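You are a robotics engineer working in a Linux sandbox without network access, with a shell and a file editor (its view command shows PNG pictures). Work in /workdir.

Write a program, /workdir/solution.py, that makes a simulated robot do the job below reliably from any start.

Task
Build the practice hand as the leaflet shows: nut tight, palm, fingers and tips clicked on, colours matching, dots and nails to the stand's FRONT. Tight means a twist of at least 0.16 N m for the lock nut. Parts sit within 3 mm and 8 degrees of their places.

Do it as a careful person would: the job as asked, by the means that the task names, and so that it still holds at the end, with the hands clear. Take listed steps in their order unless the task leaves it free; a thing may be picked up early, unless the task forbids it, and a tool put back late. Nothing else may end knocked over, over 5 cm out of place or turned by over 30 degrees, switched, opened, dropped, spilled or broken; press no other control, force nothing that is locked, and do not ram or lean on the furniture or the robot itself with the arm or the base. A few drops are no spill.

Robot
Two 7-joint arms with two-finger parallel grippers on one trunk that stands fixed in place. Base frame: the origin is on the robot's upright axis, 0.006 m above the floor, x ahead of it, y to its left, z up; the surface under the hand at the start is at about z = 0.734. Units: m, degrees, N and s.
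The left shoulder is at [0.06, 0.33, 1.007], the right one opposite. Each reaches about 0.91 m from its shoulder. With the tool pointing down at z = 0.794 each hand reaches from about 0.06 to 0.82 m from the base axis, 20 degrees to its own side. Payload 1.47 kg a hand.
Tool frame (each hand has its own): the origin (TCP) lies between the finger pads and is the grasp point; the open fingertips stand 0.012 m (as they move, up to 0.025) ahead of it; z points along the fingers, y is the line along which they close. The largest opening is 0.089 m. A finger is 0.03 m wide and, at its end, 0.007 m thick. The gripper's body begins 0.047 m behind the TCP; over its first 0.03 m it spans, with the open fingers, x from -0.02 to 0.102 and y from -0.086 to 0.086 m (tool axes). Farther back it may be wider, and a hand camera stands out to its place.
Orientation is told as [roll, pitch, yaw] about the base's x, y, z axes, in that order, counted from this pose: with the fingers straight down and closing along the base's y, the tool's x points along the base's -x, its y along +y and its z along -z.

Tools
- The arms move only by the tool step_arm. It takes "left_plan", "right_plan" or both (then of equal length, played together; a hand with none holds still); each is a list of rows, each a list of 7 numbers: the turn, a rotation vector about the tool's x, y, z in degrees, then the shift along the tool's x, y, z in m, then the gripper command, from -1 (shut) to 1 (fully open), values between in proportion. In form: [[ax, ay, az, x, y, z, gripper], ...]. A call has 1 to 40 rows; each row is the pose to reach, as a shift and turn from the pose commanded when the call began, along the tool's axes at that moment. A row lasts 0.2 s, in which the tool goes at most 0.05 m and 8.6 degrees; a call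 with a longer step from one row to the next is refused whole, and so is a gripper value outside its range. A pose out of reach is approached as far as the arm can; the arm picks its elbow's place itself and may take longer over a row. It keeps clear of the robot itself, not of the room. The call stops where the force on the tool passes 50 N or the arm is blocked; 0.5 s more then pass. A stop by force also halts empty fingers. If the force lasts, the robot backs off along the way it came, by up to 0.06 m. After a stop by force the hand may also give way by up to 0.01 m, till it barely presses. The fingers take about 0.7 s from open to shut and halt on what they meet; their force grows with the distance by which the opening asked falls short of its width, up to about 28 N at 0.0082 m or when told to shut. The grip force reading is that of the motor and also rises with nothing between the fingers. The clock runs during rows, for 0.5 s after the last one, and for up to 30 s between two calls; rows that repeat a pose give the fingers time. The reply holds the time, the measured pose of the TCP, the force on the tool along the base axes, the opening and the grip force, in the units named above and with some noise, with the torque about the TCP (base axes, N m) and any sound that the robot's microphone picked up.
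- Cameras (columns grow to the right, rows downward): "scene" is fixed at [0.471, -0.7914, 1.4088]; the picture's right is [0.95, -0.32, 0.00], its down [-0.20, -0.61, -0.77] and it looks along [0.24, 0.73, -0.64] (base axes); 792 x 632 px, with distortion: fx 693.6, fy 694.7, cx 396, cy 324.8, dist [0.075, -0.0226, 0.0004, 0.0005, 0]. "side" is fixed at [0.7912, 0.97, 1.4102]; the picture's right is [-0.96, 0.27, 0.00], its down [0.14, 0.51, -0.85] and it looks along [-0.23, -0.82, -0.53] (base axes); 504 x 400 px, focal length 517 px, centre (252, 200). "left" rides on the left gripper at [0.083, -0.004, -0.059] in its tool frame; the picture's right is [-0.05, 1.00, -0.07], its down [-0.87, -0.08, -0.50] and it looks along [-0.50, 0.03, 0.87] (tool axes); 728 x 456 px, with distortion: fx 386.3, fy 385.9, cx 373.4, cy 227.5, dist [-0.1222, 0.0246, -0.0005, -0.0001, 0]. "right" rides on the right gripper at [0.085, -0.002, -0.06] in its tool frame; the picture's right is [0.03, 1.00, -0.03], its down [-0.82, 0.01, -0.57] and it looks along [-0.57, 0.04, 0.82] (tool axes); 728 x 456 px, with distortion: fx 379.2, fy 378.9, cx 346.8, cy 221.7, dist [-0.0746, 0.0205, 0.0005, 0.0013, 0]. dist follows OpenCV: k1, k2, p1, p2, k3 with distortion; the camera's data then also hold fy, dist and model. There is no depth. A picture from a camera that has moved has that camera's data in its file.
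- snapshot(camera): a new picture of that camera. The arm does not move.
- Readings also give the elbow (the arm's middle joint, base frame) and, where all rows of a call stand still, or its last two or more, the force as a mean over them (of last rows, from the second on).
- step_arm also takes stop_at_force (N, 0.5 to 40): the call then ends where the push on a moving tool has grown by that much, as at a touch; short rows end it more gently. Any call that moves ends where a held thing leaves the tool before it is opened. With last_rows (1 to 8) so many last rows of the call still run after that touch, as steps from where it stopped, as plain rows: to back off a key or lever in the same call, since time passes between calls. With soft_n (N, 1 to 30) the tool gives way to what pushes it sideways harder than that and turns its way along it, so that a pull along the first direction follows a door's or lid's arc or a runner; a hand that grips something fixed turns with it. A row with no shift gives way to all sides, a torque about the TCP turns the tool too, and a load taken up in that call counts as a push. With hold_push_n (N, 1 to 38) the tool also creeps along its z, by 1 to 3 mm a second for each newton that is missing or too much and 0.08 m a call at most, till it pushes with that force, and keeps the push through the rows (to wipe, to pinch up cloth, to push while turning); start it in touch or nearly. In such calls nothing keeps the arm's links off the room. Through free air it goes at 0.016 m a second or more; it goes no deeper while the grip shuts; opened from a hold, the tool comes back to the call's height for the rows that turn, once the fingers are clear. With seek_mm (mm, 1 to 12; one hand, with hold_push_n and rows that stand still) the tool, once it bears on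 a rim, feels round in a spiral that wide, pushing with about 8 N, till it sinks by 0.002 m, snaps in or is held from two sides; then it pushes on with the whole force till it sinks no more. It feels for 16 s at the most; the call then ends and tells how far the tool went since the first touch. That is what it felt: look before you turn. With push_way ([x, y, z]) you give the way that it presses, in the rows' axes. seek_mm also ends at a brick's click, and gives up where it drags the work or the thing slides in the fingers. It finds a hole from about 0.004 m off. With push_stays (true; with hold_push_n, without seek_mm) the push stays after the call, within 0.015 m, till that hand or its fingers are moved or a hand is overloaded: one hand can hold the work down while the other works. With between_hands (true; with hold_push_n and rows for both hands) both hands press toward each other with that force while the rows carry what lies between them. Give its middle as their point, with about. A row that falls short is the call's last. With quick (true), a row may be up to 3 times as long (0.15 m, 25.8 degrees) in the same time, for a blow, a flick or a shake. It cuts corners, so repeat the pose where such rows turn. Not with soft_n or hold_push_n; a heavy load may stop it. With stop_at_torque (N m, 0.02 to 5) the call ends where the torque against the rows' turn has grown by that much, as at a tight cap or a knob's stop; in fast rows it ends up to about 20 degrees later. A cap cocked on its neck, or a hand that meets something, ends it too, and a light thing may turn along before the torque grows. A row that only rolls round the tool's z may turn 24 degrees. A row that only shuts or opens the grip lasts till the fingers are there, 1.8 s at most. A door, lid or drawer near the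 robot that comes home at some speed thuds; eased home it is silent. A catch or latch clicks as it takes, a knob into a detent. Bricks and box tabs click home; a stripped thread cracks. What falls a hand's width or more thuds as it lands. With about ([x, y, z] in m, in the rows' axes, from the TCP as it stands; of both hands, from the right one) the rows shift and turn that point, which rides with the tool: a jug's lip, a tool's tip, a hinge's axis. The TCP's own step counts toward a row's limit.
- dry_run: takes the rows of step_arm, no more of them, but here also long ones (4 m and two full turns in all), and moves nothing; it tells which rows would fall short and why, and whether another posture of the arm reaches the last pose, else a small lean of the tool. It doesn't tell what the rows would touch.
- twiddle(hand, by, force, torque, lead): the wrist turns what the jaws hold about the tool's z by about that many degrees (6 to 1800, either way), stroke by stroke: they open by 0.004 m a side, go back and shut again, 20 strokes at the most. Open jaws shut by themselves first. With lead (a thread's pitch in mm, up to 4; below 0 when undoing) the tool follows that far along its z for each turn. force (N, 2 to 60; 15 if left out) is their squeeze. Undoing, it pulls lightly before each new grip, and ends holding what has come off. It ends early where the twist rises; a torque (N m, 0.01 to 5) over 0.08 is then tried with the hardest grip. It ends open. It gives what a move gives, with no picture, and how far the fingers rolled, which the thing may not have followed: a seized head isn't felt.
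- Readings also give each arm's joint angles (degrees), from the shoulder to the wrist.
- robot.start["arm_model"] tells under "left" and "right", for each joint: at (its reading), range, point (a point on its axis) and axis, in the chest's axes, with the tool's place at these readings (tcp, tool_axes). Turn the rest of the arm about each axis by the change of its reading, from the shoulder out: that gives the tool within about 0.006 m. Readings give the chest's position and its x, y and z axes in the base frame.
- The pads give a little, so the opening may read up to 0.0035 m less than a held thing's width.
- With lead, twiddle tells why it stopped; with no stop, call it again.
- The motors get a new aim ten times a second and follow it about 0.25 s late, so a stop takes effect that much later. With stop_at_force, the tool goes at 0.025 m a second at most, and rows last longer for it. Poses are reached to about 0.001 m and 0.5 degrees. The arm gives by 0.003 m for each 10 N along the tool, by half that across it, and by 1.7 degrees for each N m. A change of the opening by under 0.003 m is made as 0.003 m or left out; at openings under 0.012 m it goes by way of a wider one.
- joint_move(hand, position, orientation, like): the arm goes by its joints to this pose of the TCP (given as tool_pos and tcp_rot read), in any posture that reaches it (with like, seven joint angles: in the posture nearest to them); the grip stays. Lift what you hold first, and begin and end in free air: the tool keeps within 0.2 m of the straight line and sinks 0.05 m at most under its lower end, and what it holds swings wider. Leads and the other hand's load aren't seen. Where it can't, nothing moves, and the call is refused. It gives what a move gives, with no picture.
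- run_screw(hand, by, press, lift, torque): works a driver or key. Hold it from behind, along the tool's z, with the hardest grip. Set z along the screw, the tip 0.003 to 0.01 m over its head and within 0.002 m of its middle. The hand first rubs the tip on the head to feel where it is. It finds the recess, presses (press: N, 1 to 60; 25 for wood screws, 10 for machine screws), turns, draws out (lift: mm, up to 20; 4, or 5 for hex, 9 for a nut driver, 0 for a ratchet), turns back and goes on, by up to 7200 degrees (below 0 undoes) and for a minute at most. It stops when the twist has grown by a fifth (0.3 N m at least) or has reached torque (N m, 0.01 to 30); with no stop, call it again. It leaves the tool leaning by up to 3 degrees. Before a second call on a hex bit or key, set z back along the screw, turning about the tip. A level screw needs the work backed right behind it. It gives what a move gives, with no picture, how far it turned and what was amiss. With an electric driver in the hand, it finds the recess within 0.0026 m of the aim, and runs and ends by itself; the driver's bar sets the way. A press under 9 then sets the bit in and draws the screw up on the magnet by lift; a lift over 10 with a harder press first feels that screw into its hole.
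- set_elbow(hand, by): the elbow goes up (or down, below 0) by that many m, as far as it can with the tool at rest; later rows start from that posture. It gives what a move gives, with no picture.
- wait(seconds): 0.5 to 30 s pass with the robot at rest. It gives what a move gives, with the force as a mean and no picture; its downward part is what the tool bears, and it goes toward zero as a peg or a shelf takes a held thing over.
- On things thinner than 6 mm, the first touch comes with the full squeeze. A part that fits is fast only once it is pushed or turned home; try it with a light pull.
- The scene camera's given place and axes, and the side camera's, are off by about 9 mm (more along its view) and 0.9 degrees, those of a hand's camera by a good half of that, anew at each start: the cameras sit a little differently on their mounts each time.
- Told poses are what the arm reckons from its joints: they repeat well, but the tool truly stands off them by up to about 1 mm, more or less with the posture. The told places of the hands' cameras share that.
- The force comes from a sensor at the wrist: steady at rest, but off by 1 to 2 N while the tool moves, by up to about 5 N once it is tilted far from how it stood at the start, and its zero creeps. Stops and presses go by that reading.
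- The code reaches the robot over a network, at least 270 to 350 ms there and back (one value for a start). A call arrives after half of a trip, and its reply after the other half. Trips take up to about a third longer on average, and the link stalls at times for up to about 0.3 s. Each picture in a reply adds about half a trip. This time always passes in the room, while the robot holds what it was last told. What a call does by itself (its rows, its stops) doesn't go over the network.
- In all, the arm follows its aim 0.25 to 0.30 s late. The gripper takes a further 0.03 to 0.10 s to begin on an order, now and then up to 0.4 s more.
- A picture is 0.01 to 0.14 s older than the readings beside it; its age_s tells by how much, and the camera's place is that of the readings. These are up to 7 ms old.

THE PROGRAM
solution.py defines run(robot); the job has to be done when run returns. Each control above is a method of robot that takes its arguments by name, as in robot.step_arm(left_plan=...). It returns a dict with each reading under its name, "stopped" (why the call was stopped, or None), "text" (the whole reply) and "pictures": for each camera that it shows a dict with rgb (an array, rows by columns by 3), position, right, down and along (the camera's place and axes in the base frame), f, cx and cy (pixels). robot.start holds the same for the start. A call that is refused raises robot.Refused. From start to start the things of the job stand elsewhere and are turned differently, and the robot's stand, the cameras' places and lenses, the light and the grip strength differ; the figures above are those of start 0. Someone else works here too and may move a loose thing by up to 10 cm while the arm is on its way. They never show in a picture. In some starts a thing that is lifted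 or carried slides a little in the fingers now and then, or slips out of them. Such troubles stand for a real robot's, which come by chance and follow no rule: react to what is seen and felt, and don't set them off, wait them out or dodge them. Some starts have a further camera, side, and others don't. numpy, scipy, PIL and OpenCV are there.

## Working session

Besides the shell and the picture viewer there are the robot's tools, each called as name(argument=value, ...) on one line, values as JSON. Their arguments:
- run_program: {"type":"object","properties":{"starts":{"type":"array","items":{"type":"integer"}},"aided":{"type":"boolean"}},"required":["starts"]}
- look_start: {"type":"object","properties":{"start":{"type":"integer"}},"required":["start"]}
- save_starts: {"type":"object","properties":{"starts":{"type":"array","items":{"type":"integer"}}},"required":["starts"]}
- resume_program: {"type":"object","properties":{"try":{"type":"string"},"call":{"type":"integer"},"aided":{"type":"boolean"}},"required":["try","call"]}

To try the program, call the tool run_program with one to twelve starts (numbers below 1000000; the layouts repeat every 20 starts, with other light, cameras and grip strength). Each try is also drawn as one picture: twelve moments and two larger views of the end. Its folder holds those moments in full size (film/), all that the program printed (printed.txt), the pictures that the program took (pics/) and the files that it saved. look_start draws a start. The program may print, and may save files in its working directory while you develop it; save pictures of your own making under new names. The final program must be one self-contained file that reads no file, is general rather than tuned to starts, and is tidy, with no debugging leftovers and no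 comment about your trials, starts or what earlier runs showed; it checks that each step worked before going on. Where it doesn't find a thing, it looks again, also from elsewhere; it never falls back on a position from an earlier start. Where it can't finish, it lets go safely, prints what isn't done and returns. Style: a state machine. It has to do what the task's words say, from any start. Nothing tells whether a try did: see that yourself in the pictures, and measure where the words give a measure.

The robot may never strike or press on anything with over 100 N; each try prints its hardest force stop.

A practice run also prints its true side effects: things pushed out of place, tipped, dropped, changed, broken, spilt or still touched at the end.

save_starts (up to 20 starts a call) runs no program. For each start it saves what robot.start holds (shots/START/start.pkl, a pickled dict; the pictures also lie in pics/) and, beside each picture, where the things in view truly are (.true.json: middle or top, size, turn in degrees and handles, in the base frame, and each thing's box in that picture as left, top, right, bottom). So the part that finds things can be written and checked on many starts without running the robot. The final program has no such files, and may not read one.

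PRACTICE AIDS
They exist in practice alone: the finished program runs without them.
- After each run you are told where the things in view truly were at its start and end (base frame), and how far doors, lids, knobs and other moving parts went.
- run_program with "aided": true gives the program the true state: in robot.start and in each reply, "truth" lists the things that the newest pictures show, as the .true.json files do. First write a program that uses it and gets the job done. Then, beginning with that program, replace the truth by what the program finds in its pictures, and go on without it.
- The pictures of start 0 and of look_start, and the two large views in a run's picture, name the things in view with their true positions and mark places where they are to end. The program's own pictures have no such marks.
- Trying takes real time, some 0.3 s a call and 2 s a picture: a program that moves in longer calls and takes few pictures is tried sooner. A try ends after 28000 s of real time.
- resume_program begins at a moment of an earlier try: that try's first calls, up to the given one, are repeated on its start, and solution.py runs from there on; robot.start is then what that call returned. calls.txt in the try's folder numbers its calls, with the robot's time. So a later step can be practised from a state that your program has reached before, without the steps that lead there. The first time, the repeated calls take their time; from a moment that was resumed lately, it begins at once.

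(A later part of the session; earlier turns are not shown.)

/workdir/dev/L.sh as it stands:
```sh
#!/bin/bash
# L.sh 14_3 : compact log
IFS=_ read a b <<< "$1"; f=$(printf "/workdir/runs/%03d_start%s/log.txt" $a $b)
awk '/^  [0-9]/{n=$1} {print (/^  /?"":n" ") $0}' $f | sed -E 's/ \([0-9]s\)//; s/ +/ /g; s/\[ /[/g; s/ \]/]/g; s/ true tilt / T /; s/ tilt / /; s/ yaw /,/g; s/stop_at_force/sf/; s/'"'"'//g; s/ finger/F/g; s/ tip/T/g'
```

```bash
cd /workdir && cat src/o_hands.py src/h_bench.py; for s in 700 706 707 708 709 712 714 715 716 717 718 719; do dev/L.sh 35_$s | grep '!!' | grep -v make_room | grep -v NONE| sed "s/^/$s /"; done
```

```text
# ---------------------------------------------------------------- handling

TOUCH = 5.0
PUSHES = (6, 11, 16, 21, 26, 31, 36, 40, 42, 42)
# The twists and pushes by which a part is coaxed on, once its peg is in the mouth of the socket.
COAXING = [(0, push) for push in PUSHES[:4]] + [(twist, 18) for twist in [4] * 2 + [-4] * 5 + [4] * 6]
# The pushes under which a tip is rocked in each grip, and down to which height over its seat.
ROCKINGS = (((11, 14, 14, 14, 14), 2.5), ((14, 16, 18, 21, 24), -2), ((18, 22, 26), -3), ((20, 25, 30), -4))
NAIL_LEAN = 3  # a jaw that bears on the nail tilts a tip backward by about this much
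TIGHT = 0.27  # N m; well over the 0.16 that is asked for


class Hands:
    """Picks parts up, sets them down and puts them on."""

    def __init__(self, eyes):
        self.eyes, self.mover, self.rig, self.bench = eyes, eyes.mover, eyes.rig, eyes.bench
        self.unloaded, self.axes = np.zeros(3), TOOL_DOWN

    def feel_to(self, hand, *goals, pace=5.0, force=TOUCH):
        """Moves on till the last goal or a touch. Returns how far short of the goal the tool is."""
        self.rig.glide(hand, *goals, pace=pace, stop_at_force=force)
        self.mover.check_hold(hand)
        return apart(self.rig.tool(hand), goals[-1])[0]

    def to_height(self, hand, height, **options):
        tool = self.rig.tool(hand)
        return self.feel_to(hand, shift((height - tool[2, 3]) * Z) @ tool, **options)

    def tare(self, hand):
        self.unloaded, self.axes, self.rig.clicks = self.rig.force(hand), self.rig.tool(hand)[:3, :3], 0

    def load(self, hand):
        return self.rig.force(hand) - self.unloaded

    def bear(self, hand, push, part):
        """Bears down on a part's seat with a force, a little toward the rod so that the stand doesn't rock."""
        inward = (self.bench.stand - self.bench.seat(part))[:3, 3] * [1, 1, 0] / 450
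        self.rig.lean(hand, self.load(hand) + push * (inward - Z), self.axes)
        self.mover.check_hold(hand)

    def twist(self, hand, angle):
        """Turns the part in a hand about its own axis, and keeps the push on it."""
        tool, self.axes = self.rig.tool(hand), rot(2, angle) @ self.axes
        self.rig.play(hand, [inv(tool) @ about(rot(2, angle), self.mover.held_pose(hand)[:3, 3]) @ tool])

    def relax(self, hand):
        self.rig.glide(hand, self.rig.tool(hand), pace=8)
        self.mover.check_hold(hand)

    def close_on(self, hand, part, T, grasp):
        """Goes in from before a part, which has the pose T, and grips it. The opening tells how far the jaws turned it."""
        goal = T @ grasp.pose
        before = goal @ shift((8 - grasp.back) * Z)
        if self.feel_to(hand, before, goal @ shift(-4 * Z)) < 3 and self.feel_to(hand, goal, pace=1.5) < 3:
            self.tare(hand)
            self.rig.jaws(hand, 0)
        width = self.rig.opening(hand)
        ways = (turn(yaw * T[2, :3]) @ grasp.pose[:3, 1] for yaw in sorted(range(-80, 81, 5), key=abs))
        firm = grasp.body[grasp.body[:, 2] <= TIP_LENGTH] if part.is_tip else grasp.body
        across = next((way for way in ways if 0.92 * np.ptp(firm @ way) - 3.5 < width), None)
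        if across is None or width > 1.05 * grasp.width + 1.2:
            self.rig.jaws(hand, grasp.width + PICK_SPARE)
            self.feel_to(hand, before)
            raise Trouble(f"the jaws missed the {part.name}")
        tool = self.rig.tool(hand)
        held = inv(tool) @ T @ about(rot(0, -NAIL_LEAN * part.is_tip * across[1] ** 2), part.shape.middle)
        held = about(turn_onto(T[:3, :3] @ across @ tool[:3, :3], Y), apply(held, firm.mean(0))) @ held
        held[1, 3] -= midway(apply(held, firm))[1]
        self.mover.holds[hand], part.pose, part.stage = Hold(part, held, width), None, Stage.LOOSE

    def take(self, part, move):
        self.mover.park(OTHER[move.hand])
        self.rig.jaws(move.hand, move.grasp.width + PICK_SPARE)
        self.mover.travel(move.hand, move.posture)
        self.eyes.confirm(part, move.hand)
        self.close_on(move.hand, part, part.pose, move.grasp)

    def lift(self, hand, force):
        """Lifts the part in a hand, and rocks it where it binds. Tells whether it came up."""
        height = self.rig.tool(hand)[2, 3] + LIFT
        for pace in (4, 1, 1):
            if self.to_height(hand, height, pace=pace, force=force) < 5:
                self.eyes.sight_held(hand)
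                return True
            self.rock(hand)
        return False

    def pick(self, part, move):
        self.take(part, move)
        if not self.lift(move.hand, 12):
            part.pose = self.release(move.hand)
            raise Trouble(f"the {part.name} doesn't come up")

    def release(self, hand):
        """Lets go of a part and backs off. Returns the part's pose."""
        hold, tool = self.mover.holds[hand], self.rig.tool(hand)
        corners = apply(hold.pose, hold.part.shape.corners)
        self.rig.jaws(hand, hold.width + RELEASE_SPARE + 1)
        self.mover.holds[hand] = None
        self.feel_to(hand, tool @ shift((corners[:, 2].min() - fingertip(hold.width) - 18) * Z), force=10)
        return tool @ hold.pose

    def carry_over(self, hand, site):
        """Brings a part above a site, or a little short of it at the end of the arm's reach."""
        goal = site.pose @ inv(self.mover.holds[hand].pose)
        inward = unit((self.rig.arms[hand].shoulder - goal[:3, 3]) * [1, 1, 0])
        options = (self.mover.posture(hand, shift(site.rise * Z + short * inward) @ goal, goal) for short in (0, 4, 8))
        posture = next((posture for posture, _ in options if posture is not None), None)
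        if posture is None:
            raise Trouble("the part has turned in the jaws")
        self.mover.travel(hand, posture)
        self.eyes.sight_held(hand)

    def set_down(self, hand, site):
        part = self.mover.holds[hand].part
        self.carry_over(hand, site)
        goal = self.mover.tool_for(hand, site.pose, True)
        if self.feel_to(hand, shift(25 * Z) @ goal, shift(4 * Z) @ goal) < 3:
            self.feel_to(hand, shift(-2.5 * Z) @ goal, pace=0.6, force=2.5)
        part.pose = self.release(hand)
        self.to_height(hand, goal[2, 3] + 2 * LIFT, force=10)

    def withdraw(self, hand):
        """Lifts a hand clear of the work, and lays down what it holds."""
        hold, tool = self.mover.holds[hand], self.rig.tool(hand)
        near_stand = norm((tool - self.bench.stand)[:2, 3]) < 130
        height = self.bench.summit() + 90 if near_stand and hold else self.bench.board[2, 3] + 130
        if tool[2, 3] < height - 5:
            self.to_height(hand, height, force=10)
        if hold:
            self.mover.park(OTHER[hand])
            self.set_down(hand, resting_site(self.mover, hand))

    def let_go(self, hand):
        """Lowers what a hand still holds till it touches, and leaves it there."""
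        if self.mover.holds[hand]:
            self.to_height(hand, self.bench.board[2, 3], pace=2)
            self.release(hand)
            self.withdraw(hand)

    def hand_over(self, plan):
        giver, taker, grasp = plan.move.hand, plan.takeover.hand, plan.takeover.grasp
        hold = self.mover.holds[giver]
        self.mover.travel(giver, plan.meeting)
        self.rig.jaws(taker, grasp.width + 2 * PICK_SPARE)
        self.mover.travel(taker, plan.takeover.posture)
        self.mover.check_hold(giver)
        self.eyes.sight_held(giver, [self.eyes.snap(hand) for hand in HANDS])
        self.close_on(taker, hold.part, self.mover.held_pose(giver), grasp)
        self.release(giver)
        self.mover.park(giver)
        self.mover.check_hold(taker)

    def put_on(self, hand, site):
        """Puts the part in a hand on its peg or rod. Returns the hands whose cameras see it there."""
        part = self.mover.holds[hand].part
        self.carry_over(hand, site)
        goal = self.mover.tool_for(hand, self.bench.seat(part), not part.shape.keyed)
        self.feel_to(hand, shift(site.rise * Z) @ goal, shift((part.travel + 7) * Z) @ goal)
        onlookers = [hand, OTHER[hand]][:1 + self.eyes.watch(OTHER[hand], part)]
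        for tries in (0, 1, 7, 16):
            self.mover.check_hold(hand)
            goal = self.eyes.aim(onlookers if tries < 16 else [hand])
            if apart(goal, self.rig.tool(hand))[1] > 35 or self.feel_to(hand, shift((part.travel + 3) * Z) @ goal, pace=2) > 3:
                raise Trouble(f"the {part.name} can't be lined up in this grip")
            if any(self.slide_on(hand, goal, k) for k in range(tries)):
                self.push_home(hand, goal)
                return onlookers
        raise Trouble(f"the {part.name} doesn't go on")

    def slide_on(self, hand, goal, k):
        """Lowers a part at the k-th point of a spiral round the aim. Where it meets the rim it is lifted again."""
        hold = self.mover.holds[hand]
        part, seat = hold.part, (goal @ hold.pose)[:3, 3]
        if k:
            self.feel_to(hand, shift(rot(2, 137.5 * k) @ [0.7 * np.sqrt(k), 0, part.travel + 2.5]) @ goal, pace=1.5)
        self.tare(hand)
        for twist, push in COAXING if part.shape.keyed else COAXING[:3]:
            if twist:
                self.twist(hand, twist)
            if self.load(hand)[2] < 3:
                self.to_height(hand, goal[2, 3] - 2, pace=0.6 if part.shape.keyed else 1.2, force=4)
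            self.bear(hand, push, part)
            height = self.rig.tool(hand)[2, 3] - goal[2, 3]
            if height > part.travel - 0.8 or norm(self.mover.held_pose(hand)[:2, 3] - seat[:2]) > 5.5:
                break
            if height < part.proud:
                return True
        self.relax(hand)
        self.to_height(hand, goal[2, 3] + part.travel + 2.5, pace=1.5, force=15)
        return False

    def push(self, hand, part, lowest):
        """Pushes on a part harder and harder, till it clicks or the hand slides past it. Tells whether it clicked."""
        for push in PUSHES if part.shape.keyed else ():
            if not self.rig.clicks and self.rig.tool(hand)[2, 3] > lowest and push > self.load(hand)[2] + 2:
                self.bear(hand, push, part)
        if self.load(hand)[2] > 8:
            self.relax(hand)
        return self.rig.clicks > 0

    def rock(self, hand):
        """Rocks the part in a hand round in a narrow cone, which frees it where it binds on its peg."""
        tool, foot = self.rig.tool(hand), apply(self.mover.held_pose(hand), 5 * Z)
        leans = [np.clip(1.5 * min(k, 12 - k), 0, 3) * rot(2, 45 * k) @ X for k in range(1, 15)]
        self.rig.play(hand, [inv(tool) @ about(turn(lean), foot) @ tool for lean in leans])

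    def regrip(self, hand, goal):
        self.rig.jaws(hand, self.mover.holds[hand].width + RELEASE_SPARE)
        self.feel_to(hand, shift(2.5 * Z) @ goal, pace=2)
        self.rig.jaws(hand, 0)

    def work_down(self, hand, tip, goal):
        """Works a tip down its tight peg. Where the jaws slide past it, they take it anew. Tells whether it clicked."""
        for grip, (pushes, height) in enumerate(ROCKINGS):
            if grip:
                self.regrip(hand, goal)
            for push in pushes:
                if not self.rig.clicks and self.rig.tool(hand)[2, 3] > goal[2, 3] + height:
                    self.bear(hand, push, tip)
                if not self.rig.clicks and self.rig.tool(hand)[2, 3] > goal[2, 3] + height:
                    self.rock(hand)
            if self.push(hand, tip, goal[2, 3] - 2):
                return True
        return False

    def push_home(self, hand, goal):
        """Pushes the part in a hand down on its seat, and lets go of it. A tip that jams is pulled off for a new attempt."""
        part = self.mover.holds[hand].part
        clicked = self.work_down(hand, part, goal) if part.is_tip else self.push(hand, part, goal[2, 3] - 4)
        if part.is_tip and not clicked and part.jams < 2:
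            part.jams += 1
            self.regrip(hand, goal)
            if self.lift(hand, 6):
                raise Trouble(f"the {part.name} jammed on its peg")
        part.fast = clicked or part.shape in (COLLAR, SLEEVE)
        part.pose, part.stage = self.mover.held_pose(hand) if part.shape is NUT else self.bench.seat(part), Stage.MOUNTED
        self.release(hand)

    def pressings(self, part):
        """Ways to lay the jaws' sides on a part's top: from the front, or from the side and behind the nail for a tip.

        Each is a cost, the hand, its posture above the part, and the tool's pose on it.
        """
        corners = part.shape.solids[0].corners if part.is_tip else part.shape.corners
        crown = apply(part.pose, corners[corners[:, 2] > corners[:, 2].max() - 0.5].mean(0) + 4.5 * part.is_tip * Y)
        inward = 180 * (apply(inv(self.bench.stand), crown)[0] > 0)
        for hand, askew in itertools.product(HANDS, (-15, 0, 15)):
            R = self.bench.stand[:3, :3] @ frame(downward(inward + askew if part.is_tip else 90, 3), Z)
            touch = pose(R, crown + R @ [16, 0, -17 if part.is_tip else -12])
            posture, cost = self.mover.posture(hand, shift(35 * Z) @ touch, touch)
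            yield cost + abs(askew) / 30, hand, posture, touch

    def press(self, part):
        """Presses a part home from above, where the jaws can't slip as a grip can."""
        _, hand, posture, touch = min(self.pressings(part), key=itemgetter(0))
        if posture is None:
            raise Trouble(f"the top of the {part.name} is out of reach")
        self.mover.park(OTHER[hand])
        self.rig.jaws(hand, 17 if part.shape is PALM else 0)
        self.mover.travel(hand, posture)
        if self.feel_to(hand, shift(5 * Z) @ touch) > 3:
            raise Trouble(f"something is over the {part.name}")
        self.tare(hand)
        self.feel_to(hand, shift(-4 * Z) @ touch, pace=0.6, force=4)
        part.fast |= self.push(hand, part, touch[2, 3] - part.proud)
        self.rig.glide(hand, shift(35 * Z) @ touch)

    def strokes(self, seat):
        """Ways to turn the nut at any height: the cost, the hand, its first posture, the tool's first pose and the turn."""
        for hand, tilt, span in itertools.product(HANDS, (-25, -15, -5, 5, 15, 25), (90, 150)):
            arm, R = self.rig.arms[hand], rot(1, tilt) @ TOOL_DOWN
            low_corner = R @ [-16 * np.sign(R[2, 0]), 0, fingertip(NUT_WIDTH)]
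            tool = seat @ pose(R, 3 * Z - low_corner * [0.3, 0, 1])
            middle = min(range(0, 360, 5), key=lambda yaw: arm.stretch(about(rot(2, yaw), seat[:3, 3]) @ tool))
            arc = [about(rot(2, middle + yaw), seat[:3, 3]) @ tool for yaw in np.linspace(span / 2, -span / 2 - 15, 11)]
            posture, cost = self.mover.posture(hand, arc[0] @ shift(-45 * Z), *arc)
            yield cost - span / 20 + max(max(map(arm.stretch, arc)) - 600, 0) / 15, hand, posture, arc[0], span

    def grip_nut(self, hand):
        self.rig.jaws(hand, 0)
        if abs(self.rig.opening(hand) - NUT_WIDTH) > 4:
            self.rig.jaws(hand, NUT_WIDTH + PICK_SPARE)
            raise Trouble("the jaws missed the nut")

    def stroke(self, hand, arc, axis):
        """Turns the nut along an arc. Tells whether it resists."""
        self.grip_nut(hand)
        stopped = self.rig.glide(hand, *arc, stop_at_torque=0.3)["stopped"]
        twist = self.rig.torque(hand, axis)[2]
        self.rig.jaws(hand, NUT_WIDTH + 8)
        return bool(stopped) or twist - self.rig.torque(hand, axis)[2] > 0.13

    def snug(self, hand, axis):
        """Turns the nut on in small steps, bearing down so that the stand stays put. Returns the twist that it then bears."""
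        free, twist = self.rig.torque(hand, axis)[2], 0
        self.grip_nut(hand)
        self.rig.lean(hand, -8 * Z, self.rig.tool(hand)[:3, :3])
        for _ in range(12):
            tool = self.rig.tool(hand)
            self.rig.play(hand, [inv(tool) @ about(rot(2, -0.4 - 2 * (TIGHT - twist)), axis) @ tool] * 3)
            twist = self.rig.torque(hand, axis)[2] - free
            if twist >= TIGHT:
                break
        self.rig.jaws(hand, NUT_WIDTH + 8)
        return twist

    def tighten(self, nut):
        """Screws the nut down stroke by stroke, till it is tight."""
        seat = self.bench.seat(nut)
        _, hand, posture, start, span = min(self.strokes(seat), key=itemgetter(0))
        if posture is None:
            raise Trouble("the nut is out of reach")
        self.mover.park(OTHER[hand])
        self.rig.jaws(hand, NUT_WIDTH + PICK_SPARE)
        self.mover.travel(hand, posture)
        if self.feel_to(hand, start) > 3:
            raise Trouble("the jaws don't get round the nut")
        arc = [about(rot(2, -a), seat[:3, 3]) @ shift(-PITCH * a / 360 * Z) @ start for a in np.arange(0, span + 1, 7.5)]
        nut.pose, nut.fast = seat, False
        for _ in range(3200 // span):
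            nut.fast = self.stroke(hand, arc, seat[:3, 3]) and any(self.snug(hand, seat[:3, 3]) >= TIGHT for _ in range(2))
            if nut.fast:
                break
            self.rig.glide(hand, *arc[np.argmin([apart(T, self.rig.tool(hand))[1] for T in arc])::-1])
        self.feel_to(hand, self.rig.tool(hand) @ shift(-45 * Z), force=10)


# ---------------------------------------------------------------- the work place

def zone(*corners):
    return Solid(None, *corners)


TABLE_EDGE = BOARD_Y[0] - 61
UNSEEN = Shape([zone(box((250, 1500), (-1500, 1500), (0, 895))), zone(box((885, 1500), (-1500, 1500), (0, 1100)))])
OFF_LIMITS = Shape(dict(
    board=zone(box(BOARD_X, BOARD_Y, (-50, 0))),
    table=zone(box((-1000, 1000), (TABLE_EDGE, 900), (-700, -BOARD_THICK))),
    tub=zone(box((-900, -428), (-190, 260), (-50, 78)), box((-900, -470), (-150, 200), (145,))),
    towel=zone(box((490, 900), (-190, 200), (-50, 0)), box((540, 900), (-190, 200), (65,))),
    leaflet=zone(box((-480, 300), (177, 600), (-50, -8)), box((-480, 300), (290, 600), (320,)))).values())
TRUNK = Shape([zone(box((-200, 110), (-240, 240), (0, 1030))), zone(box((-200, 205), (-490, 490), (0, 750)))])


class Bench:
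    """What is known of the work place: the board, the stand, the parts and the room that the arms keep out of."""

    def __init__(self, parts):
        self.parts, self.board, self.stand, self.surveyed = parts, None, None, False

    def loose(self):
        """The shapes and poses of the parts that lie about."""
        return [(p.shape, p.pose) for p in self.parts if p.pose is not None and p.stage is Stage.LOOSE]

    def things(self, but=()):
        """The shapes and poses of all that stands on the table."""
        fixed = [] if self.board is None else [(STAND, self.stand), (PINS, self.board)]
        return fixed + [(p.shape, p.pose) for p in self.parts if p.pose is not None and p not in but]

    def built(self):
        """The stand with the parts that are known to sit on it, as one shape."""
        return joined([(STAND, WORLD)] + [(p.shape, inv(self.stand) @ p.pose) for p in self.parts if p.stage is Stage.CHECKED])

    def move_stand(self, T):
        for part in self.parts:
            if part.stage >= Stage.MOUNTED:
                part.pose = T @ inv(self.stand) @ part.pose
        self.stand = T

    def seat(self, part):
        return (part.parent.pose if part.parent else self.stand) @ part.seat

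    def summit(self):
        """The height of the highest point of what is built so far."""
        return max([self.stand[2, 3] + ROD_TOP] + [p.pose[2, 3] + p.shape.height for p in self.parts if p.stage >= Stage.MOUNTED])

    def ground(self, points):
        """The height of the stand's foot, the board or the table under points."""
        x, y, _ = np.moveaxis(apply(inv(self.board), points), -1, 0)
        outside = np.max([BOARD_X[0] - x, x - BOARD_X[1], BOARD_Y[0] - y, y - BOARD_Y[1]], 0)
        on_foot = norm(points[..., :2] - self.stand[:2, 3]) < FOOT_RADIUS - 2
        return self.board[2, 3] - BOARD_THICK * (outside > 0) + FOOT_TOP * on_foot

    def room(self, points):
        """The least distance of points from each of the zones that are off limits."""
        zones = [(TRUNK, WORLD), (UNSEEN, WORLD) if self.board is None else (OFF_LIMITS, self.board)]
        return np.array([solid.distance(local).min() for shape, T in zones
                         for local in [apply(inv(T), points)] for solid in shape.solids])


707 898 !! pick [thumbT] n898: the thumbT is no longer where it was
708 794 !! pick [thumbT] n794: the thumbT is no longer where it was
709 931 !! pick [thumbT] n931: no free way for the right arm
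709 951 !! pick [thumbT] n951: no free way for the right arm
709 1329 !! locate [littleT] n1329: the littleT is not where it seemed to be
712 779 !! pick [littleF] n779: the littleF slipped out of the jaws
715 189 !! locate [nut] n189: the nut is not where it seemed to be
716 569 !! put_on [thumbF] n569: the thumbF cant be lined up in this grip
716 630 !! put_on [thumbF] n630: the thumbF cant be lined up in this grip
717 147 !! pick [sleeve] n147: the sleeve is no longer where it was
718 88 !! pick [collar] n88: the collar is no longer where it was
718 1004 !! set_down [middleT] n1004: the middleT slipped out of the jaws
```

```bash
cd /workdir && dev/L.sh 35_709 | awk '$1>=915 && $1<=985' | cut -c1-170; echo; dev/L.sh 35_716 | awk '$1>=520 && $1<=700' | grep -v '^ ' | cut -c1-170
```

```text
 915 t1744 joint l [601.6 50.8 958.7] F [-1.3 0.5 -0.3] Tz-0.02 w22.0 
 916 t1746 joint l [701.5 49.2 857.3] F [-1.2 0.4 -0.4] Tz-0.01 w22.0 
 918 snap left
 919 t1750 joint l [594.1 45.5 952.5] F [-1. 0.4 -0.6] Tz-0.02 w22.0 
 920 t1752 joint l [688.7 43.2 1078.6] F [-1.3 0.5 -0.3] Tz0.01 w22.0 
 921 t1753 joint l [700.1 25.5 949.1] F [-0.8 0.3 -0.4] Tz0.00 w22.0 
 922 t1755 joint l [676.2 34.9 841.3] F [-1.6 0.4 -0.9] Tz-0.03 w22.0 
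 924 snap left
924 inspect thumbT [744.9 31.1 766.5] 0.9,154.9
924 plan thumbT: right merit 0.84 th65 ph0 w18.6 cost 4.3 to [708.3 94.5 915.1] seats=True 
924 pick thumbT
 925 t1760 joint l [698.3 24.6 951.4] F [-0.8 0. 0.5] Tz0.06 w22.0 
 926 t1761 joint l [688.7 43.5 1078.] F [-1.2 0. -0.6] Tz0.04 w22.0 
 927 t1763 joint l [693.7 203.9 1121.8] F [-1.4 0.3 -0.6] Tz-0.03 w22.0 
 928 t1765 joint l [637.3 326.7 1131.] F [-1.2 0.1 -0.6] Tz-0.03 w22.0 
 929 t1767 joint l [551. 389. 1118.2] F [-1. 0.1 -0.8] Tz-0.03 w22.0 
 930 t1768 joint l [460.3 396.2 1097.] F [-1.5 0.3 -0.6] Tz-0.03 w22.0 
 931 t1770 step_ r [460.5 -395.7 1098.] F [1.3 -0.3 -0.4] Tz0.04 w30.4 
931 !! pick [thumbT] n931: no free way for the right arm
931 withdraw left
931 withdraw right
 932 t1793 joint l [537.4 314.2 1072.1] F [-1. 0.3 -0.5] Tz-0.03 w22.0 
 933 t1796 joint l [589. 196.5 1026.5] F [-1.1 0.2 -0.4] Tz-0.01 w22.0 
 934 t1797 joint l [599.9 48.9 957.8] F [-1.2 0.3 -0.8] Tz-0.01 w22.0 
 935 t1800 joint l [699.7 47.8 858.5] F [-1.1 0.1 -0.6] Tz0.01 w22.0 
 937 snap left
 938 t1804 joint l [592.6 43.1 953.9] F [-1.1 0.3 -0.5] Tz-0.02 w22.0 
 939 t1806 joint l [662. 40.9 918.2] F [-1.3 0. -0.6] Tz0.02 w22.0 
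 940 t1808 joint l [685.8 35.6 877.1] F [-1.2 0.1 -0.5] Tz0.01 w22.0 
 941 t1809 joint l [674.2 34.4 841.8] F [-1.7 0. -0.3] Tz0.02 w22.0 
 943 snap left
943 inspect thumbT [744.9 31. 766.4] 1.1,155.0
943 plan thumbT: right merit 0.84 th65 ph0 w18.6 cost 4.3 to [708.3 94.5 915.1] seats=True 
943 pick thumbT
 944 t1814 joint l [683.3 33.1 878.1] F [-1.5 0.1 -0.5] Tz0.02 w22.0 
 945 t1816 joint l [659.8 39.5 921.] F [-1.5 0.1 -0.4] Tz0.01 w22.0 
 946 t1817 joint l [592.9 44.9 954.7] F [-1.7 0.2 -0.5] Tz0.01 w22.0 
 947 t1818 joint l [605.2 174.5 1010.1] F [-1.2 -0.2 -0.3] Tz0.02 w22.0 
 948 t1820 joint l [575.8 283. 1050.7] F [-0.9 0.1 -0.1] Tz-0.02 w22.0 
 949 t1822 joint l [521.3 356.6 1077.3] F [-1.5 0.1 -0.6] Tz-0.03 w22.0 
 950 t1824 joint l [460.6 396.1 1097.5] F [-1.2 0. -0.2] Tz0.01 w22.0 
 951 t1825 step_ r [460.4 -395.9 1098.4] F [1.6 -0.2 -0.1] Tz0.03 w30.4 
951 !! pick [thumbT] n951: no free way for the right arm
951 withdraw left
951 withdraw right
 952 t1843 joint l [535.5 316.2 1072.5] F [-1.3 0.2 -0.4] Tz-0.02 w22.0 
 953 t1845 joint l [589.6 195.5 1026.4] F [-1.1 0.1 -0.8] Tz-0.02 w22.0 
 954 t1846 joint l [599.5 48.6 957.8] F [-1.4 -0.3 -0.5] Tz0.02 w22.0 
 955 t1848 joint l [699.6 50.4 857.5] F [-1. 0.2 -0.6] Tz0.00 w22.0 
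 957 snap left
 958 t1852 joint l [592.4 44.9 951.9] F [-1.2 0.1 -0.4] Tz0.01 w22.0 
 959 t1855 joint l [660.1 42.1 915.8] F [-1.4 0.2 -0.5] Tz0.00 w22.0 
 960 t1856 joint l [684.2 36.2 875.8] F [-1.2 0.1 -0.9] Tz0.01 w22.0 
 961 t1858 joint l [674. 34.4 841.3] F [-1.3 0.6 -0.6] Tz-0.02 w22.0 
 963 snap left
963 inspect thumbT [744.7 31.1 766.4] 1.3,154.0
963 plan thumbT: right merit 0.85 th65 ph0 w18.6 cost 4.5 to [708.3 94.5 915.1] seats=True 
963 pick thumbT
 964 t1863 joint l [681.4 33.7 877.5] F [-1.4 -0.1 -0.4] Tz0.03 w22.0 
 965 t1864 joint l [657.1 41.1 917.7] F [-0.8 0.7 0.] Tz-0.05 w22.0 
 966 t1867 joint l [593. 44.9 951.9] F [-1.3 0.3 -0.7] Tz-0.01 w22.0 
 967 t1868 joint l [606.7 173.2 1008.3] F [-1. 0.3 -0.9] Tz-0.05 w22.0 
 968 t1870 joint l [576.5 281.9 1048.8] F [-1.1 0.3 -0.7] Tz-0.03 w22.0 
 969 t1871 joint l [521.8 357.4 1077.2] F [-1.3 0.4 -0.6] Tz-0.04 w22.0 
 970 t1872 joint l [460.1 396.5 1097.1] F [-1.3 0.4 -0.5] Tz-0.04 w22.0 
 971 t1874 step_ r [460.3 -397.1 1098.2] F [1.5 -0.2 -0.1] Tz0.03 w30.4 
 972 t1884 joint r [514.1 -246.4 1026.9] F [0.9 -0.4 -0.5] Tz0.03 w30.4 
 973 t1886 joint r [486.2 -39.6 945.5] F [1.2 -0.2 -0.2] Tz0.02 w30.4 
 974 t1888 joint r [579.8 -22.8 880.3] F [1.2 -0.1 -0.5] Tz0.00 w30.4 
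 975 t1890 joint r [660.5 -15.6 812.2] F [1.7 0.2 -0.1] Tz-0.10 w30.4 
 976 t1892 joint r [701.7 51.1 790.4] F [1.5 -0.3 -0.4] Tz-0.04 w30.4 
 978 snap right
978 confirm thumbT q0.73 [744. 30.8 766.3] 1.2,157.5
 979 t1896 step_ r [726.6 37.9 778.2] F [2.3 0. 0.] Tz-0.07 w30.4 {sf: 5.0} 
 980 t1897 step_ r [729.5 36.1 776.] F [2.4 0. -0.2] Tz-0.09 w30.4 {sf: 5.0} 
 981 t1899 step_ r [729.5 36.1 776.1] F [2.4 -0.1 -0.1] Tz-0.08 w18.4 
 982 t1902 step_ r [729.6 36.5 816.7] F [2.1 -0.1 -0.5] Tz-0.08 w18.4 {sf: 12} 
 983 snap right
983 sight_held q0.77 [744.1 30.5 806.7] 4.1,157.3 inhand [-17.8 -0.4 25.4]
983 put_on right
 984 t1906 joint r [677.8 -26.8 829.8] F [1.4 -0.4 -0.2] Tz-0.01 w18.4 
 985 t1908 joint r [588.2 -28.5 888.5] F [1.4 -0.4 -0.1] Tz0.01 w18.4 

526 sight_held q0.83 [618.4 343.3 803.3] 0.6,71.8 inhand [-18.8 0.4 22.8]
528 release thumbF
542 inspect thumbF [618.7 344.2 763.7] 0.2,72.9
542 plan thumbF: left merit 1.01 th25 ph-180 w19.5 cost 1.5 to [734.5 78.7 880.] seats=True 
542 pick thumbF
547 confirm thumbF q0.84 [618.9 343.1 763.8] 0.3,72.2
552 sight_held q0.68 [619.2 343.6 804.3] 0.4,71.6 inhand [-18.5 -0. 31.1]
552 put_on left
560 sight_held q0.52 [734.5 78.8 972.5] 1.6,-83.1 inhand [-18. -0.2 31.8]
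568 track s[0.73, 0.73, 0.73] 
568 sight_held q0.64 [733.4 78.7 970.6] 0.4,-89.8 inhand [-18.5 -0.1 32.2]
568 aim 2 [734.6 74.4 916.8] move [1.3 -0.8 -71.2] turn [0.1 -0.5 1.6]
569 !! put_on [thumbF] n569: the thumbF cant be lined up in this grip
569 withdraw right
569 withdraw left
574 set_down left
581 sight_held q0.69 [671.5 255.2 804.9] 1.0,-46.2 inhand [-18.4 0.2 31.]
583 release thumbF
596 inspect thumbF [671.7 254.5 763.6] 0.1,134.6
596 plan thumbF: left merit 0.63 th-15 ph20 w19.6 cost 4.7 to [733.7 78.6 880.] seats=True 
596 pick thumbF
603 confirm thumbF q0.68 [671.5 254.7 763.9] 0.1,132.8
608 sight_held q0.65 [671.8 254.4 804.4] 0.4,133.6 inhand [17.6 -0.1 31.9]
608 put_on left
612 613 REFUSED joint_move was refused: it found no way there; nothing moved ([16.0, 73.0, 12.0, 28.0, -39.0, 39.0, 86.0], [15.0, 64.0, 9.0, 32.0, -16.0, 60.0, 108.0])
616 617 REFUSED joint_move was refused: it found no way there; nothing moved ([16.0, 64.0, 10.0, 30.0, -17.0, 61.0, 108.0], [15.0, 54.0, 7.0, 35.0, 6.0, 81.0, 129.0])
622 sight_held q0.63 [734.3 79. 972.3] 0.4,-87.7 inhand [18. 0.4 32.7]
630 track s[0.63, 0.63, 0.63] 
630 sight_held q0.54 [733.3 78.9 918.8] 0.5,92.6 inhand [18.2 0.2 32.4]
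630 aim 2 [730.9 87.8 916.5] move [0.8 0.3 -18.7] turn [-0.7 0.2 179.5]
630 !! put_on [thumbF] n630: the thumbF cant be lined up in this grip
630 withdraw right
630 withdraw left
635 set_down left
641 sight_held q0.65 [651.9 244.1 802.9] 0.1,74.5 inhand [18.1 0.1 32.5]
643 release thumbF
658 inspect thumbF [651.8 244.4 763.7] 0.0,72.5
658 plan thumbF: left merit 0.96 th25 ph-180 w19.5 cost 1.8 to [734.4 78.4 880.] seats=True 
658 pick thumbF
663 confirm thumbF q0.86 [651.9 243.7 763.8] 0.2,73.6
668 sight_held q0.62 [651.9 243.7 804.9] 0.3,73.7 inhand [-18.5 -0.4 31.2]
668 put_on left
679 sight_held q0.60 [733.8 78.4 973.3] 0.3,-86.8 inhand [-18.6 0.3 31.3]
687 track s[0.73, 0.73, 0.73] 
687 sight_held q0.66 [734.6 78. 917.7] 0.6,-88.4 inhand [-18.5 -0. 31.7]
687 aim 2 [734.3 74.3 916.6] move [-0.3 0.1 -18.1] turn [0.4 -0.2 0.2]
690 track s[0.71, 0.71, 0.71] 
690 sight_held q0.64 [734.6 77.6 915.1] 0.5,-88.0 inhand [-18.3 -0. 31.5]
690 aim 2 [734.5 74.4 916.7] move [-0.3 -0. -15.1] turn [-0.4 0.2 -0.2]
693 bear 6 load [0.5 -0.5 5.9] turned [-0.2 0.1 0.1] off [-0.3 0.4 1.4]
693 slide_on thumbF k0 True off [-0.3 0.4 1.4]
694 bear 11 load [0.3 -1.4 9.7] turned [-0. 0.2 0.] off [-0.4 0.7 1.3]
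695 bear 16 load [0.8 -2.1 15.5] turned [0.2 0.1 -0.] off [-0.5 0.8 1.2]
696 bear 21 load [-0.5 -2.3 19.7] turned [0. -0.1 -0.1] off [-0.4 0.7 1.2]
697 bear 26 load [3. -5.1 24.1] turned [-0.2 -0.3 -0.1] off [-0.1 0.5 -0.] CLICK
698 release thumbF clicks 1 off [-0.2 0.5 0.]
```

```bash
cd /workdir && cat dev/u4.py; cat dev/u3.py; cat src/d_arm.py | sed -n 1,125p
```

```text
# carry routes: risk as driven vs. new route
from s1 import *
import re,time
def calls(run):
    f=open(rdir(run)+'/calls.pkl','rb');C={}
    while True:
        try: c=pickle.load(f);C[c[0]]=c
        except EOFError: return C
tot=np.zeros(6)
for run in sys.argv[1:]:
    L=open(rdir(run)+'/log.txt').read().split('\n');C=calls(run);I=ids(run)
    for i,l in enumerate(L):
        if re.match(r'(put_on|set_down) (left|right)',l) and L[i-1].startswith('sight_held'):
            h=l.split()[1];k=int(L[i-2].split()[0]);j=k+1;Q=[]
            while j in C and C[j][1]=='joint_move' and C[j][2]['hand']==h: Q.append(np.array(C[j][2]['like']));j+=1
            if not Q or C[j-1][3]['stopped']: continue
            eyes,K,TR=state(run,k);m=eyes.mover;q0=m.rig.joints(h);p=m.holds[h].part
            if not p.parent: continue
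            def risk(Q):
                Q=[q0]+list(Q);d=np.array([1.3*(int(abs(a-b).max()/40.01)+1)+abs(a-b).max()/60 for a,b in zip(Q,Q[1:])]);r=np.array([m.peril(h,a,b) for a,b in zip(Q,Q[1:])]);return d.sum(),d@r,d@r/d.sum()
            t=time.time();R=m.route(h,Q[-1]) or m.route(h,Q[-1],40);t=time.time()-t
            if R is None: print(run,k,'NONE');continue
            a,b=risk(Q),risk(R);tot+=[*a,*b]
            if a[2]>0.03 or t>8: print(run,k,l[:6],p.name,'%.1fs'%t,np.round(a,3)*[1,1,100],np.round(b,3)*[1,1,100],[apply(inv(m.bench.board),(m.rig.arms[h].forward(q)[0]@m.holds[h].pose)[:3,3]).round().astype(int).tolist() for q in [q0]+R])
print(tot)
import re,glob,numpy as np
for r in sorted(glob.glob('/workdir/runs/0[23][0-9]_*')):
    if int(r.split('/')[-1][:3])<22: continue
    try: L=open(r+'/log.txt').read().split('\n')
    except: continue
    b=next((l for l in L if l.startswith('survey')),None)
    if not b: continue
    m=re.search(r'board \[(.*?)\] (\S+)',b);B=np.array(m[1].split(),float);a=np.radians(float(m[2]));R=np.array([[np.cos(a),np.sin(a),0],[-np.sin(a),np.cos(a),0],[0,0,1]])
    f=lambda l:(R@(np.array(re.search(r'\[(.*?)\]',l)[1].split(),float)-B)).round().astype(int)
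    for i,l in enumerate(L):
        if 'slipped out' in l:
            name=re.search(r'\[(.*?)\]',l)[1];mv=[x for x in L[max(0,i-12):i] if re.match(r'  \d+ t',x)]
            nx=next((x for x in L[i:] if re.match(r'(search|inspect) \(\d+s\) '+name+r' \[',x)),None)
            print(r[-12:],l.split()[1],name,f(mv[-3]),f(mv[-2]),'->',nx and f(nx),nx and int(np.linalg.norm((f(nx)-f(mv[-2]))[:2])))
# ---------------------------------------------------------------- the robot

FULL_OPEN = 88.8
# How an outstretched arm gives for each N: in mm outward, sideways and up, and in degrees of sag.
GIVE, SAG = np.array([[0.4, 0, 0.2], [0, 0.75, 0], [0.2, 0, 0.88]]), 0.08
TOOL_DOWN = np.diag([-1.0, 1.0, -1.0])


def fingertip(opening):
    """How far the fingertips stand ahead of the TCP; they swing on 55 mm links."""
    return np.sqrt(55 ** 2 - (opening / 2 - 9) ** 2) - 30


@lru_cache(maxsize=None)
def gripper_boxes(narrow, wide):
    """Boxes (low and high corner, tool axes) that hold the gripper between two openings; pads first."""
    far, near, y0, y1 = fingertip(max(narrow, min(wide, 18))), fingertip(wide), narrow / 2, wide / 2
    jaw = [((-16, y0, near - 39), (16, y1 + 6.6, far)),
           ((-9, y0 + 6, near - 41), (9, y1 + 13, far - 10)),
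           ((-16, y0 + 4, -47), (16, y1 + 18, far - 39)),
           ((-8, y0 + 4, near - 70), (8, y1 + 31, far - 47)),
           ((-8, 20, -85), (8, 51 + 0.78 * y1, far - 58 - 0.35 * y0))]
    mirrored = [((a[0], -b[1], a[2]), (b[0], -a[1], b[2])) for a, b in jaw]
    body = [((-24, -51, -82), (38, 51, -46)), ((-38, -53, -175), (38, 53, -82)),
            ((-55, -19, -120), (-30, 19, -80)), ((30, -7, -125), (66, 7, -93)),
            ((66, -20, -105), (112, 20, -54))]
    return np.array([b for pair in zip(jaw, mirrored) for b in pair] + body, float)


@lru_cache(maxsize=None)
def gripper_shape(opening, with_camera=True):
    boxes = gripper_boxes(opening, opening)
    return Shape([Solid(None, box(*b.T)) for b in (boxes if with_camera else boxes[:-2])])


def open_pads_shape():
    """The outline of the open jaws, exact enough to tell where a hand camera sits."""
    end, y, t = fingertip(FULL_OPEN), FULL_OPEN / 2, np.radians([0, 30, 60, 90])
    x, z = np.r_[12.15 + 3.85 * np.cos(t), 16], np.r_[end - 3.85 * (1 - np.sin(t)), end - 36]
    solids = []
    for side in (1, -1):
        layers = [np.c_[flip * x * (1 - bevel / 16), np.full(5, side * (y + depth)), z - bevel]
                  for depth, bevel in ((0.1, 1.15), (2.4, 0), (6.85, 0)) for flip in (1, -1)]
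        solids += [Solid("black", *layers),
                   Solid("black", box((-9.3, 9.3), (side * (y + 6), side * (y + 12.9)), (end - 41, end - 10.3))),
                   Solid(None, box((-18, 18), (side * (y - 1), side * (y + 25)), (end - 70, end - 33)))]
    return Shape(solids)


class Trouble(Exception):
    """A step did not go as planned."""


class Refusal(Trouble):
    """The robot refused a call, and nothing moved."""


class Kinematics:
    """Forward and inverse kinematics of one arm."""

    UPPER, FORE, HAND = np.array([[52.5, 0, 293], [-77.5, 0, 342.5], [-76, 0, 246.9]])
    FLANGE = np.diag([-1.0, -1.0, 1.0])
    STRETCH = 645.0

    def __init__(self, model, chest):
        self.shoulder = (np.array(chest) + model["point"][0]) * 1e3
        self.low, self.high = np.array(model["range"]).T
        self.sense = np.where(np.arange(7) % 2, 1, np.sign(model["axis"][0][2]))
        self.zeros = np.zeros(7)

    def forward(self, joints):
        """The tool's pose, and the places of the elbow, the forearm's bend, the wrist and the hand's back."""
        q = np.moveaxis((joints + self.zeros) * self.sense, -1, 0)
        upper = rot(2, q[0]) @ rot(1, q[1]) @ rot(2, q[2])
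        fore = upper @ rot(1, q[3])
        hand = fore @ rot(2, q[4]) @ rot(1, q[5])
        elbow = self.shoulder + upper @ self.UPPER
        wrist = elbow + fore @ self.FORE
        links = [elbow, elbow + fore @ [-77.5, 0, 110], wrist, wrist + hand @ [-76, 0, 0], wrist + hand @ [-76, 0, 60]]
        return pose(hand @ rot(2, q[6]) @ self.FLANGE, wrist + hand @ self.HAND), np.stack(links, -2)

    def told(self, joints):
        """The tool's pose as the robot reckons it, not knowing its joints' zero errors."""
        return self.forward(joints - self.zeros)[0]

    def correction(self, joints):
        return inv(self.told(joints)) @ self.forward(joints)[0]

    def stretch(self, T):
        """The least distance from the shoulder at which the wrist can be for a pose."""
        x, y, z = (self.shoulder - T[:3, 3]) @ T[:3, :3]
        return np.hypot(np.hypot(x, y) + self.HAND[0], z + self.HAND[2])

    def postures(self, T):
        """Joint angles that reach a pose, one set for each of many angles of the last joint."""
        if self.stretch(T) > self.STRETCH:
            return np.zeros((0, 7))
        q7 = np.repeat(np.arange(-171.0, 172, 2), 2)
        hand = T[:3, :3] @ self.FLANGE @ rot(2, -q7)
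        wrist = T[:3, 3] - hand @ self.HAND - self.shoulder
        span, way = norm(wrist), unit(wrist)
        a, b = norm(self.UPPER), norm(self.FORE)
        with np.errstate(invalid="ignore"):
            q4 = np.degrees(np.arccos((span ** 2 - a * a - b * b) / (2 * a * b))) + angle_between(self.UPPER, self.FORE)
            local = self.UPPER + rot(1, q4) @ self.FORE
            lean = heading((local[:, 2], local[:, 0]))
            wx, wz = (way * hand[:, :, 0]).sum(1), (way * hand[:, :, 2]).sum(1)
            swing = np.degrees(np.arccos(np.cos(np.radians(q4 - lean)) / np.hypot(wx, wz)))
            q6 = wrap(heading((wz, -wx)) + swing * np.resize([1, -1], len(q7)))
        good = np.isfinite(q6) & (span < self.STRETCH)
        q4, q6, q7, hand, way, lean = (v[good] for v in (q4, q6, q7, hand, way, lean))
        hinge = unit(np.cross(way, (hand @ rot(1, -q6))[:, :, 2]))
        upper = np.stack([np.cross(hinge, way), hinge, way], 2) @ rot(1, -lean)
        fore = upper @ rot(1, q4)
        q5 = heading(((hinge * hand[:, :, 1]).sum(1), -(fore[:, :, 0] * hand[:, :, 1]).sum(1)))
        q1, q3 = heading(upper[:, :2, 2].T), heading((-upper[:, 2, 0], upper[:, 2, 1]))
        q2 = np.degrees(np.arccos(np.clip(upper[:, 2, 2], -1, 1)))
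        both = np.r_[np.c_[q1, q2, q3, q4, q5, q6, q7], np.c_[wrap(q1 + 180), -q2, wrap(q3 + 180), q4, q5, q6, q7]]
        both = both * self.sense - self.zeros
        return both[self.allowed(both)]

    def allowed(self, joints):
        return ((joints > self.low + 8) & (joints < self.high - 8)).all(-1)

    def strain(self, joints):
```

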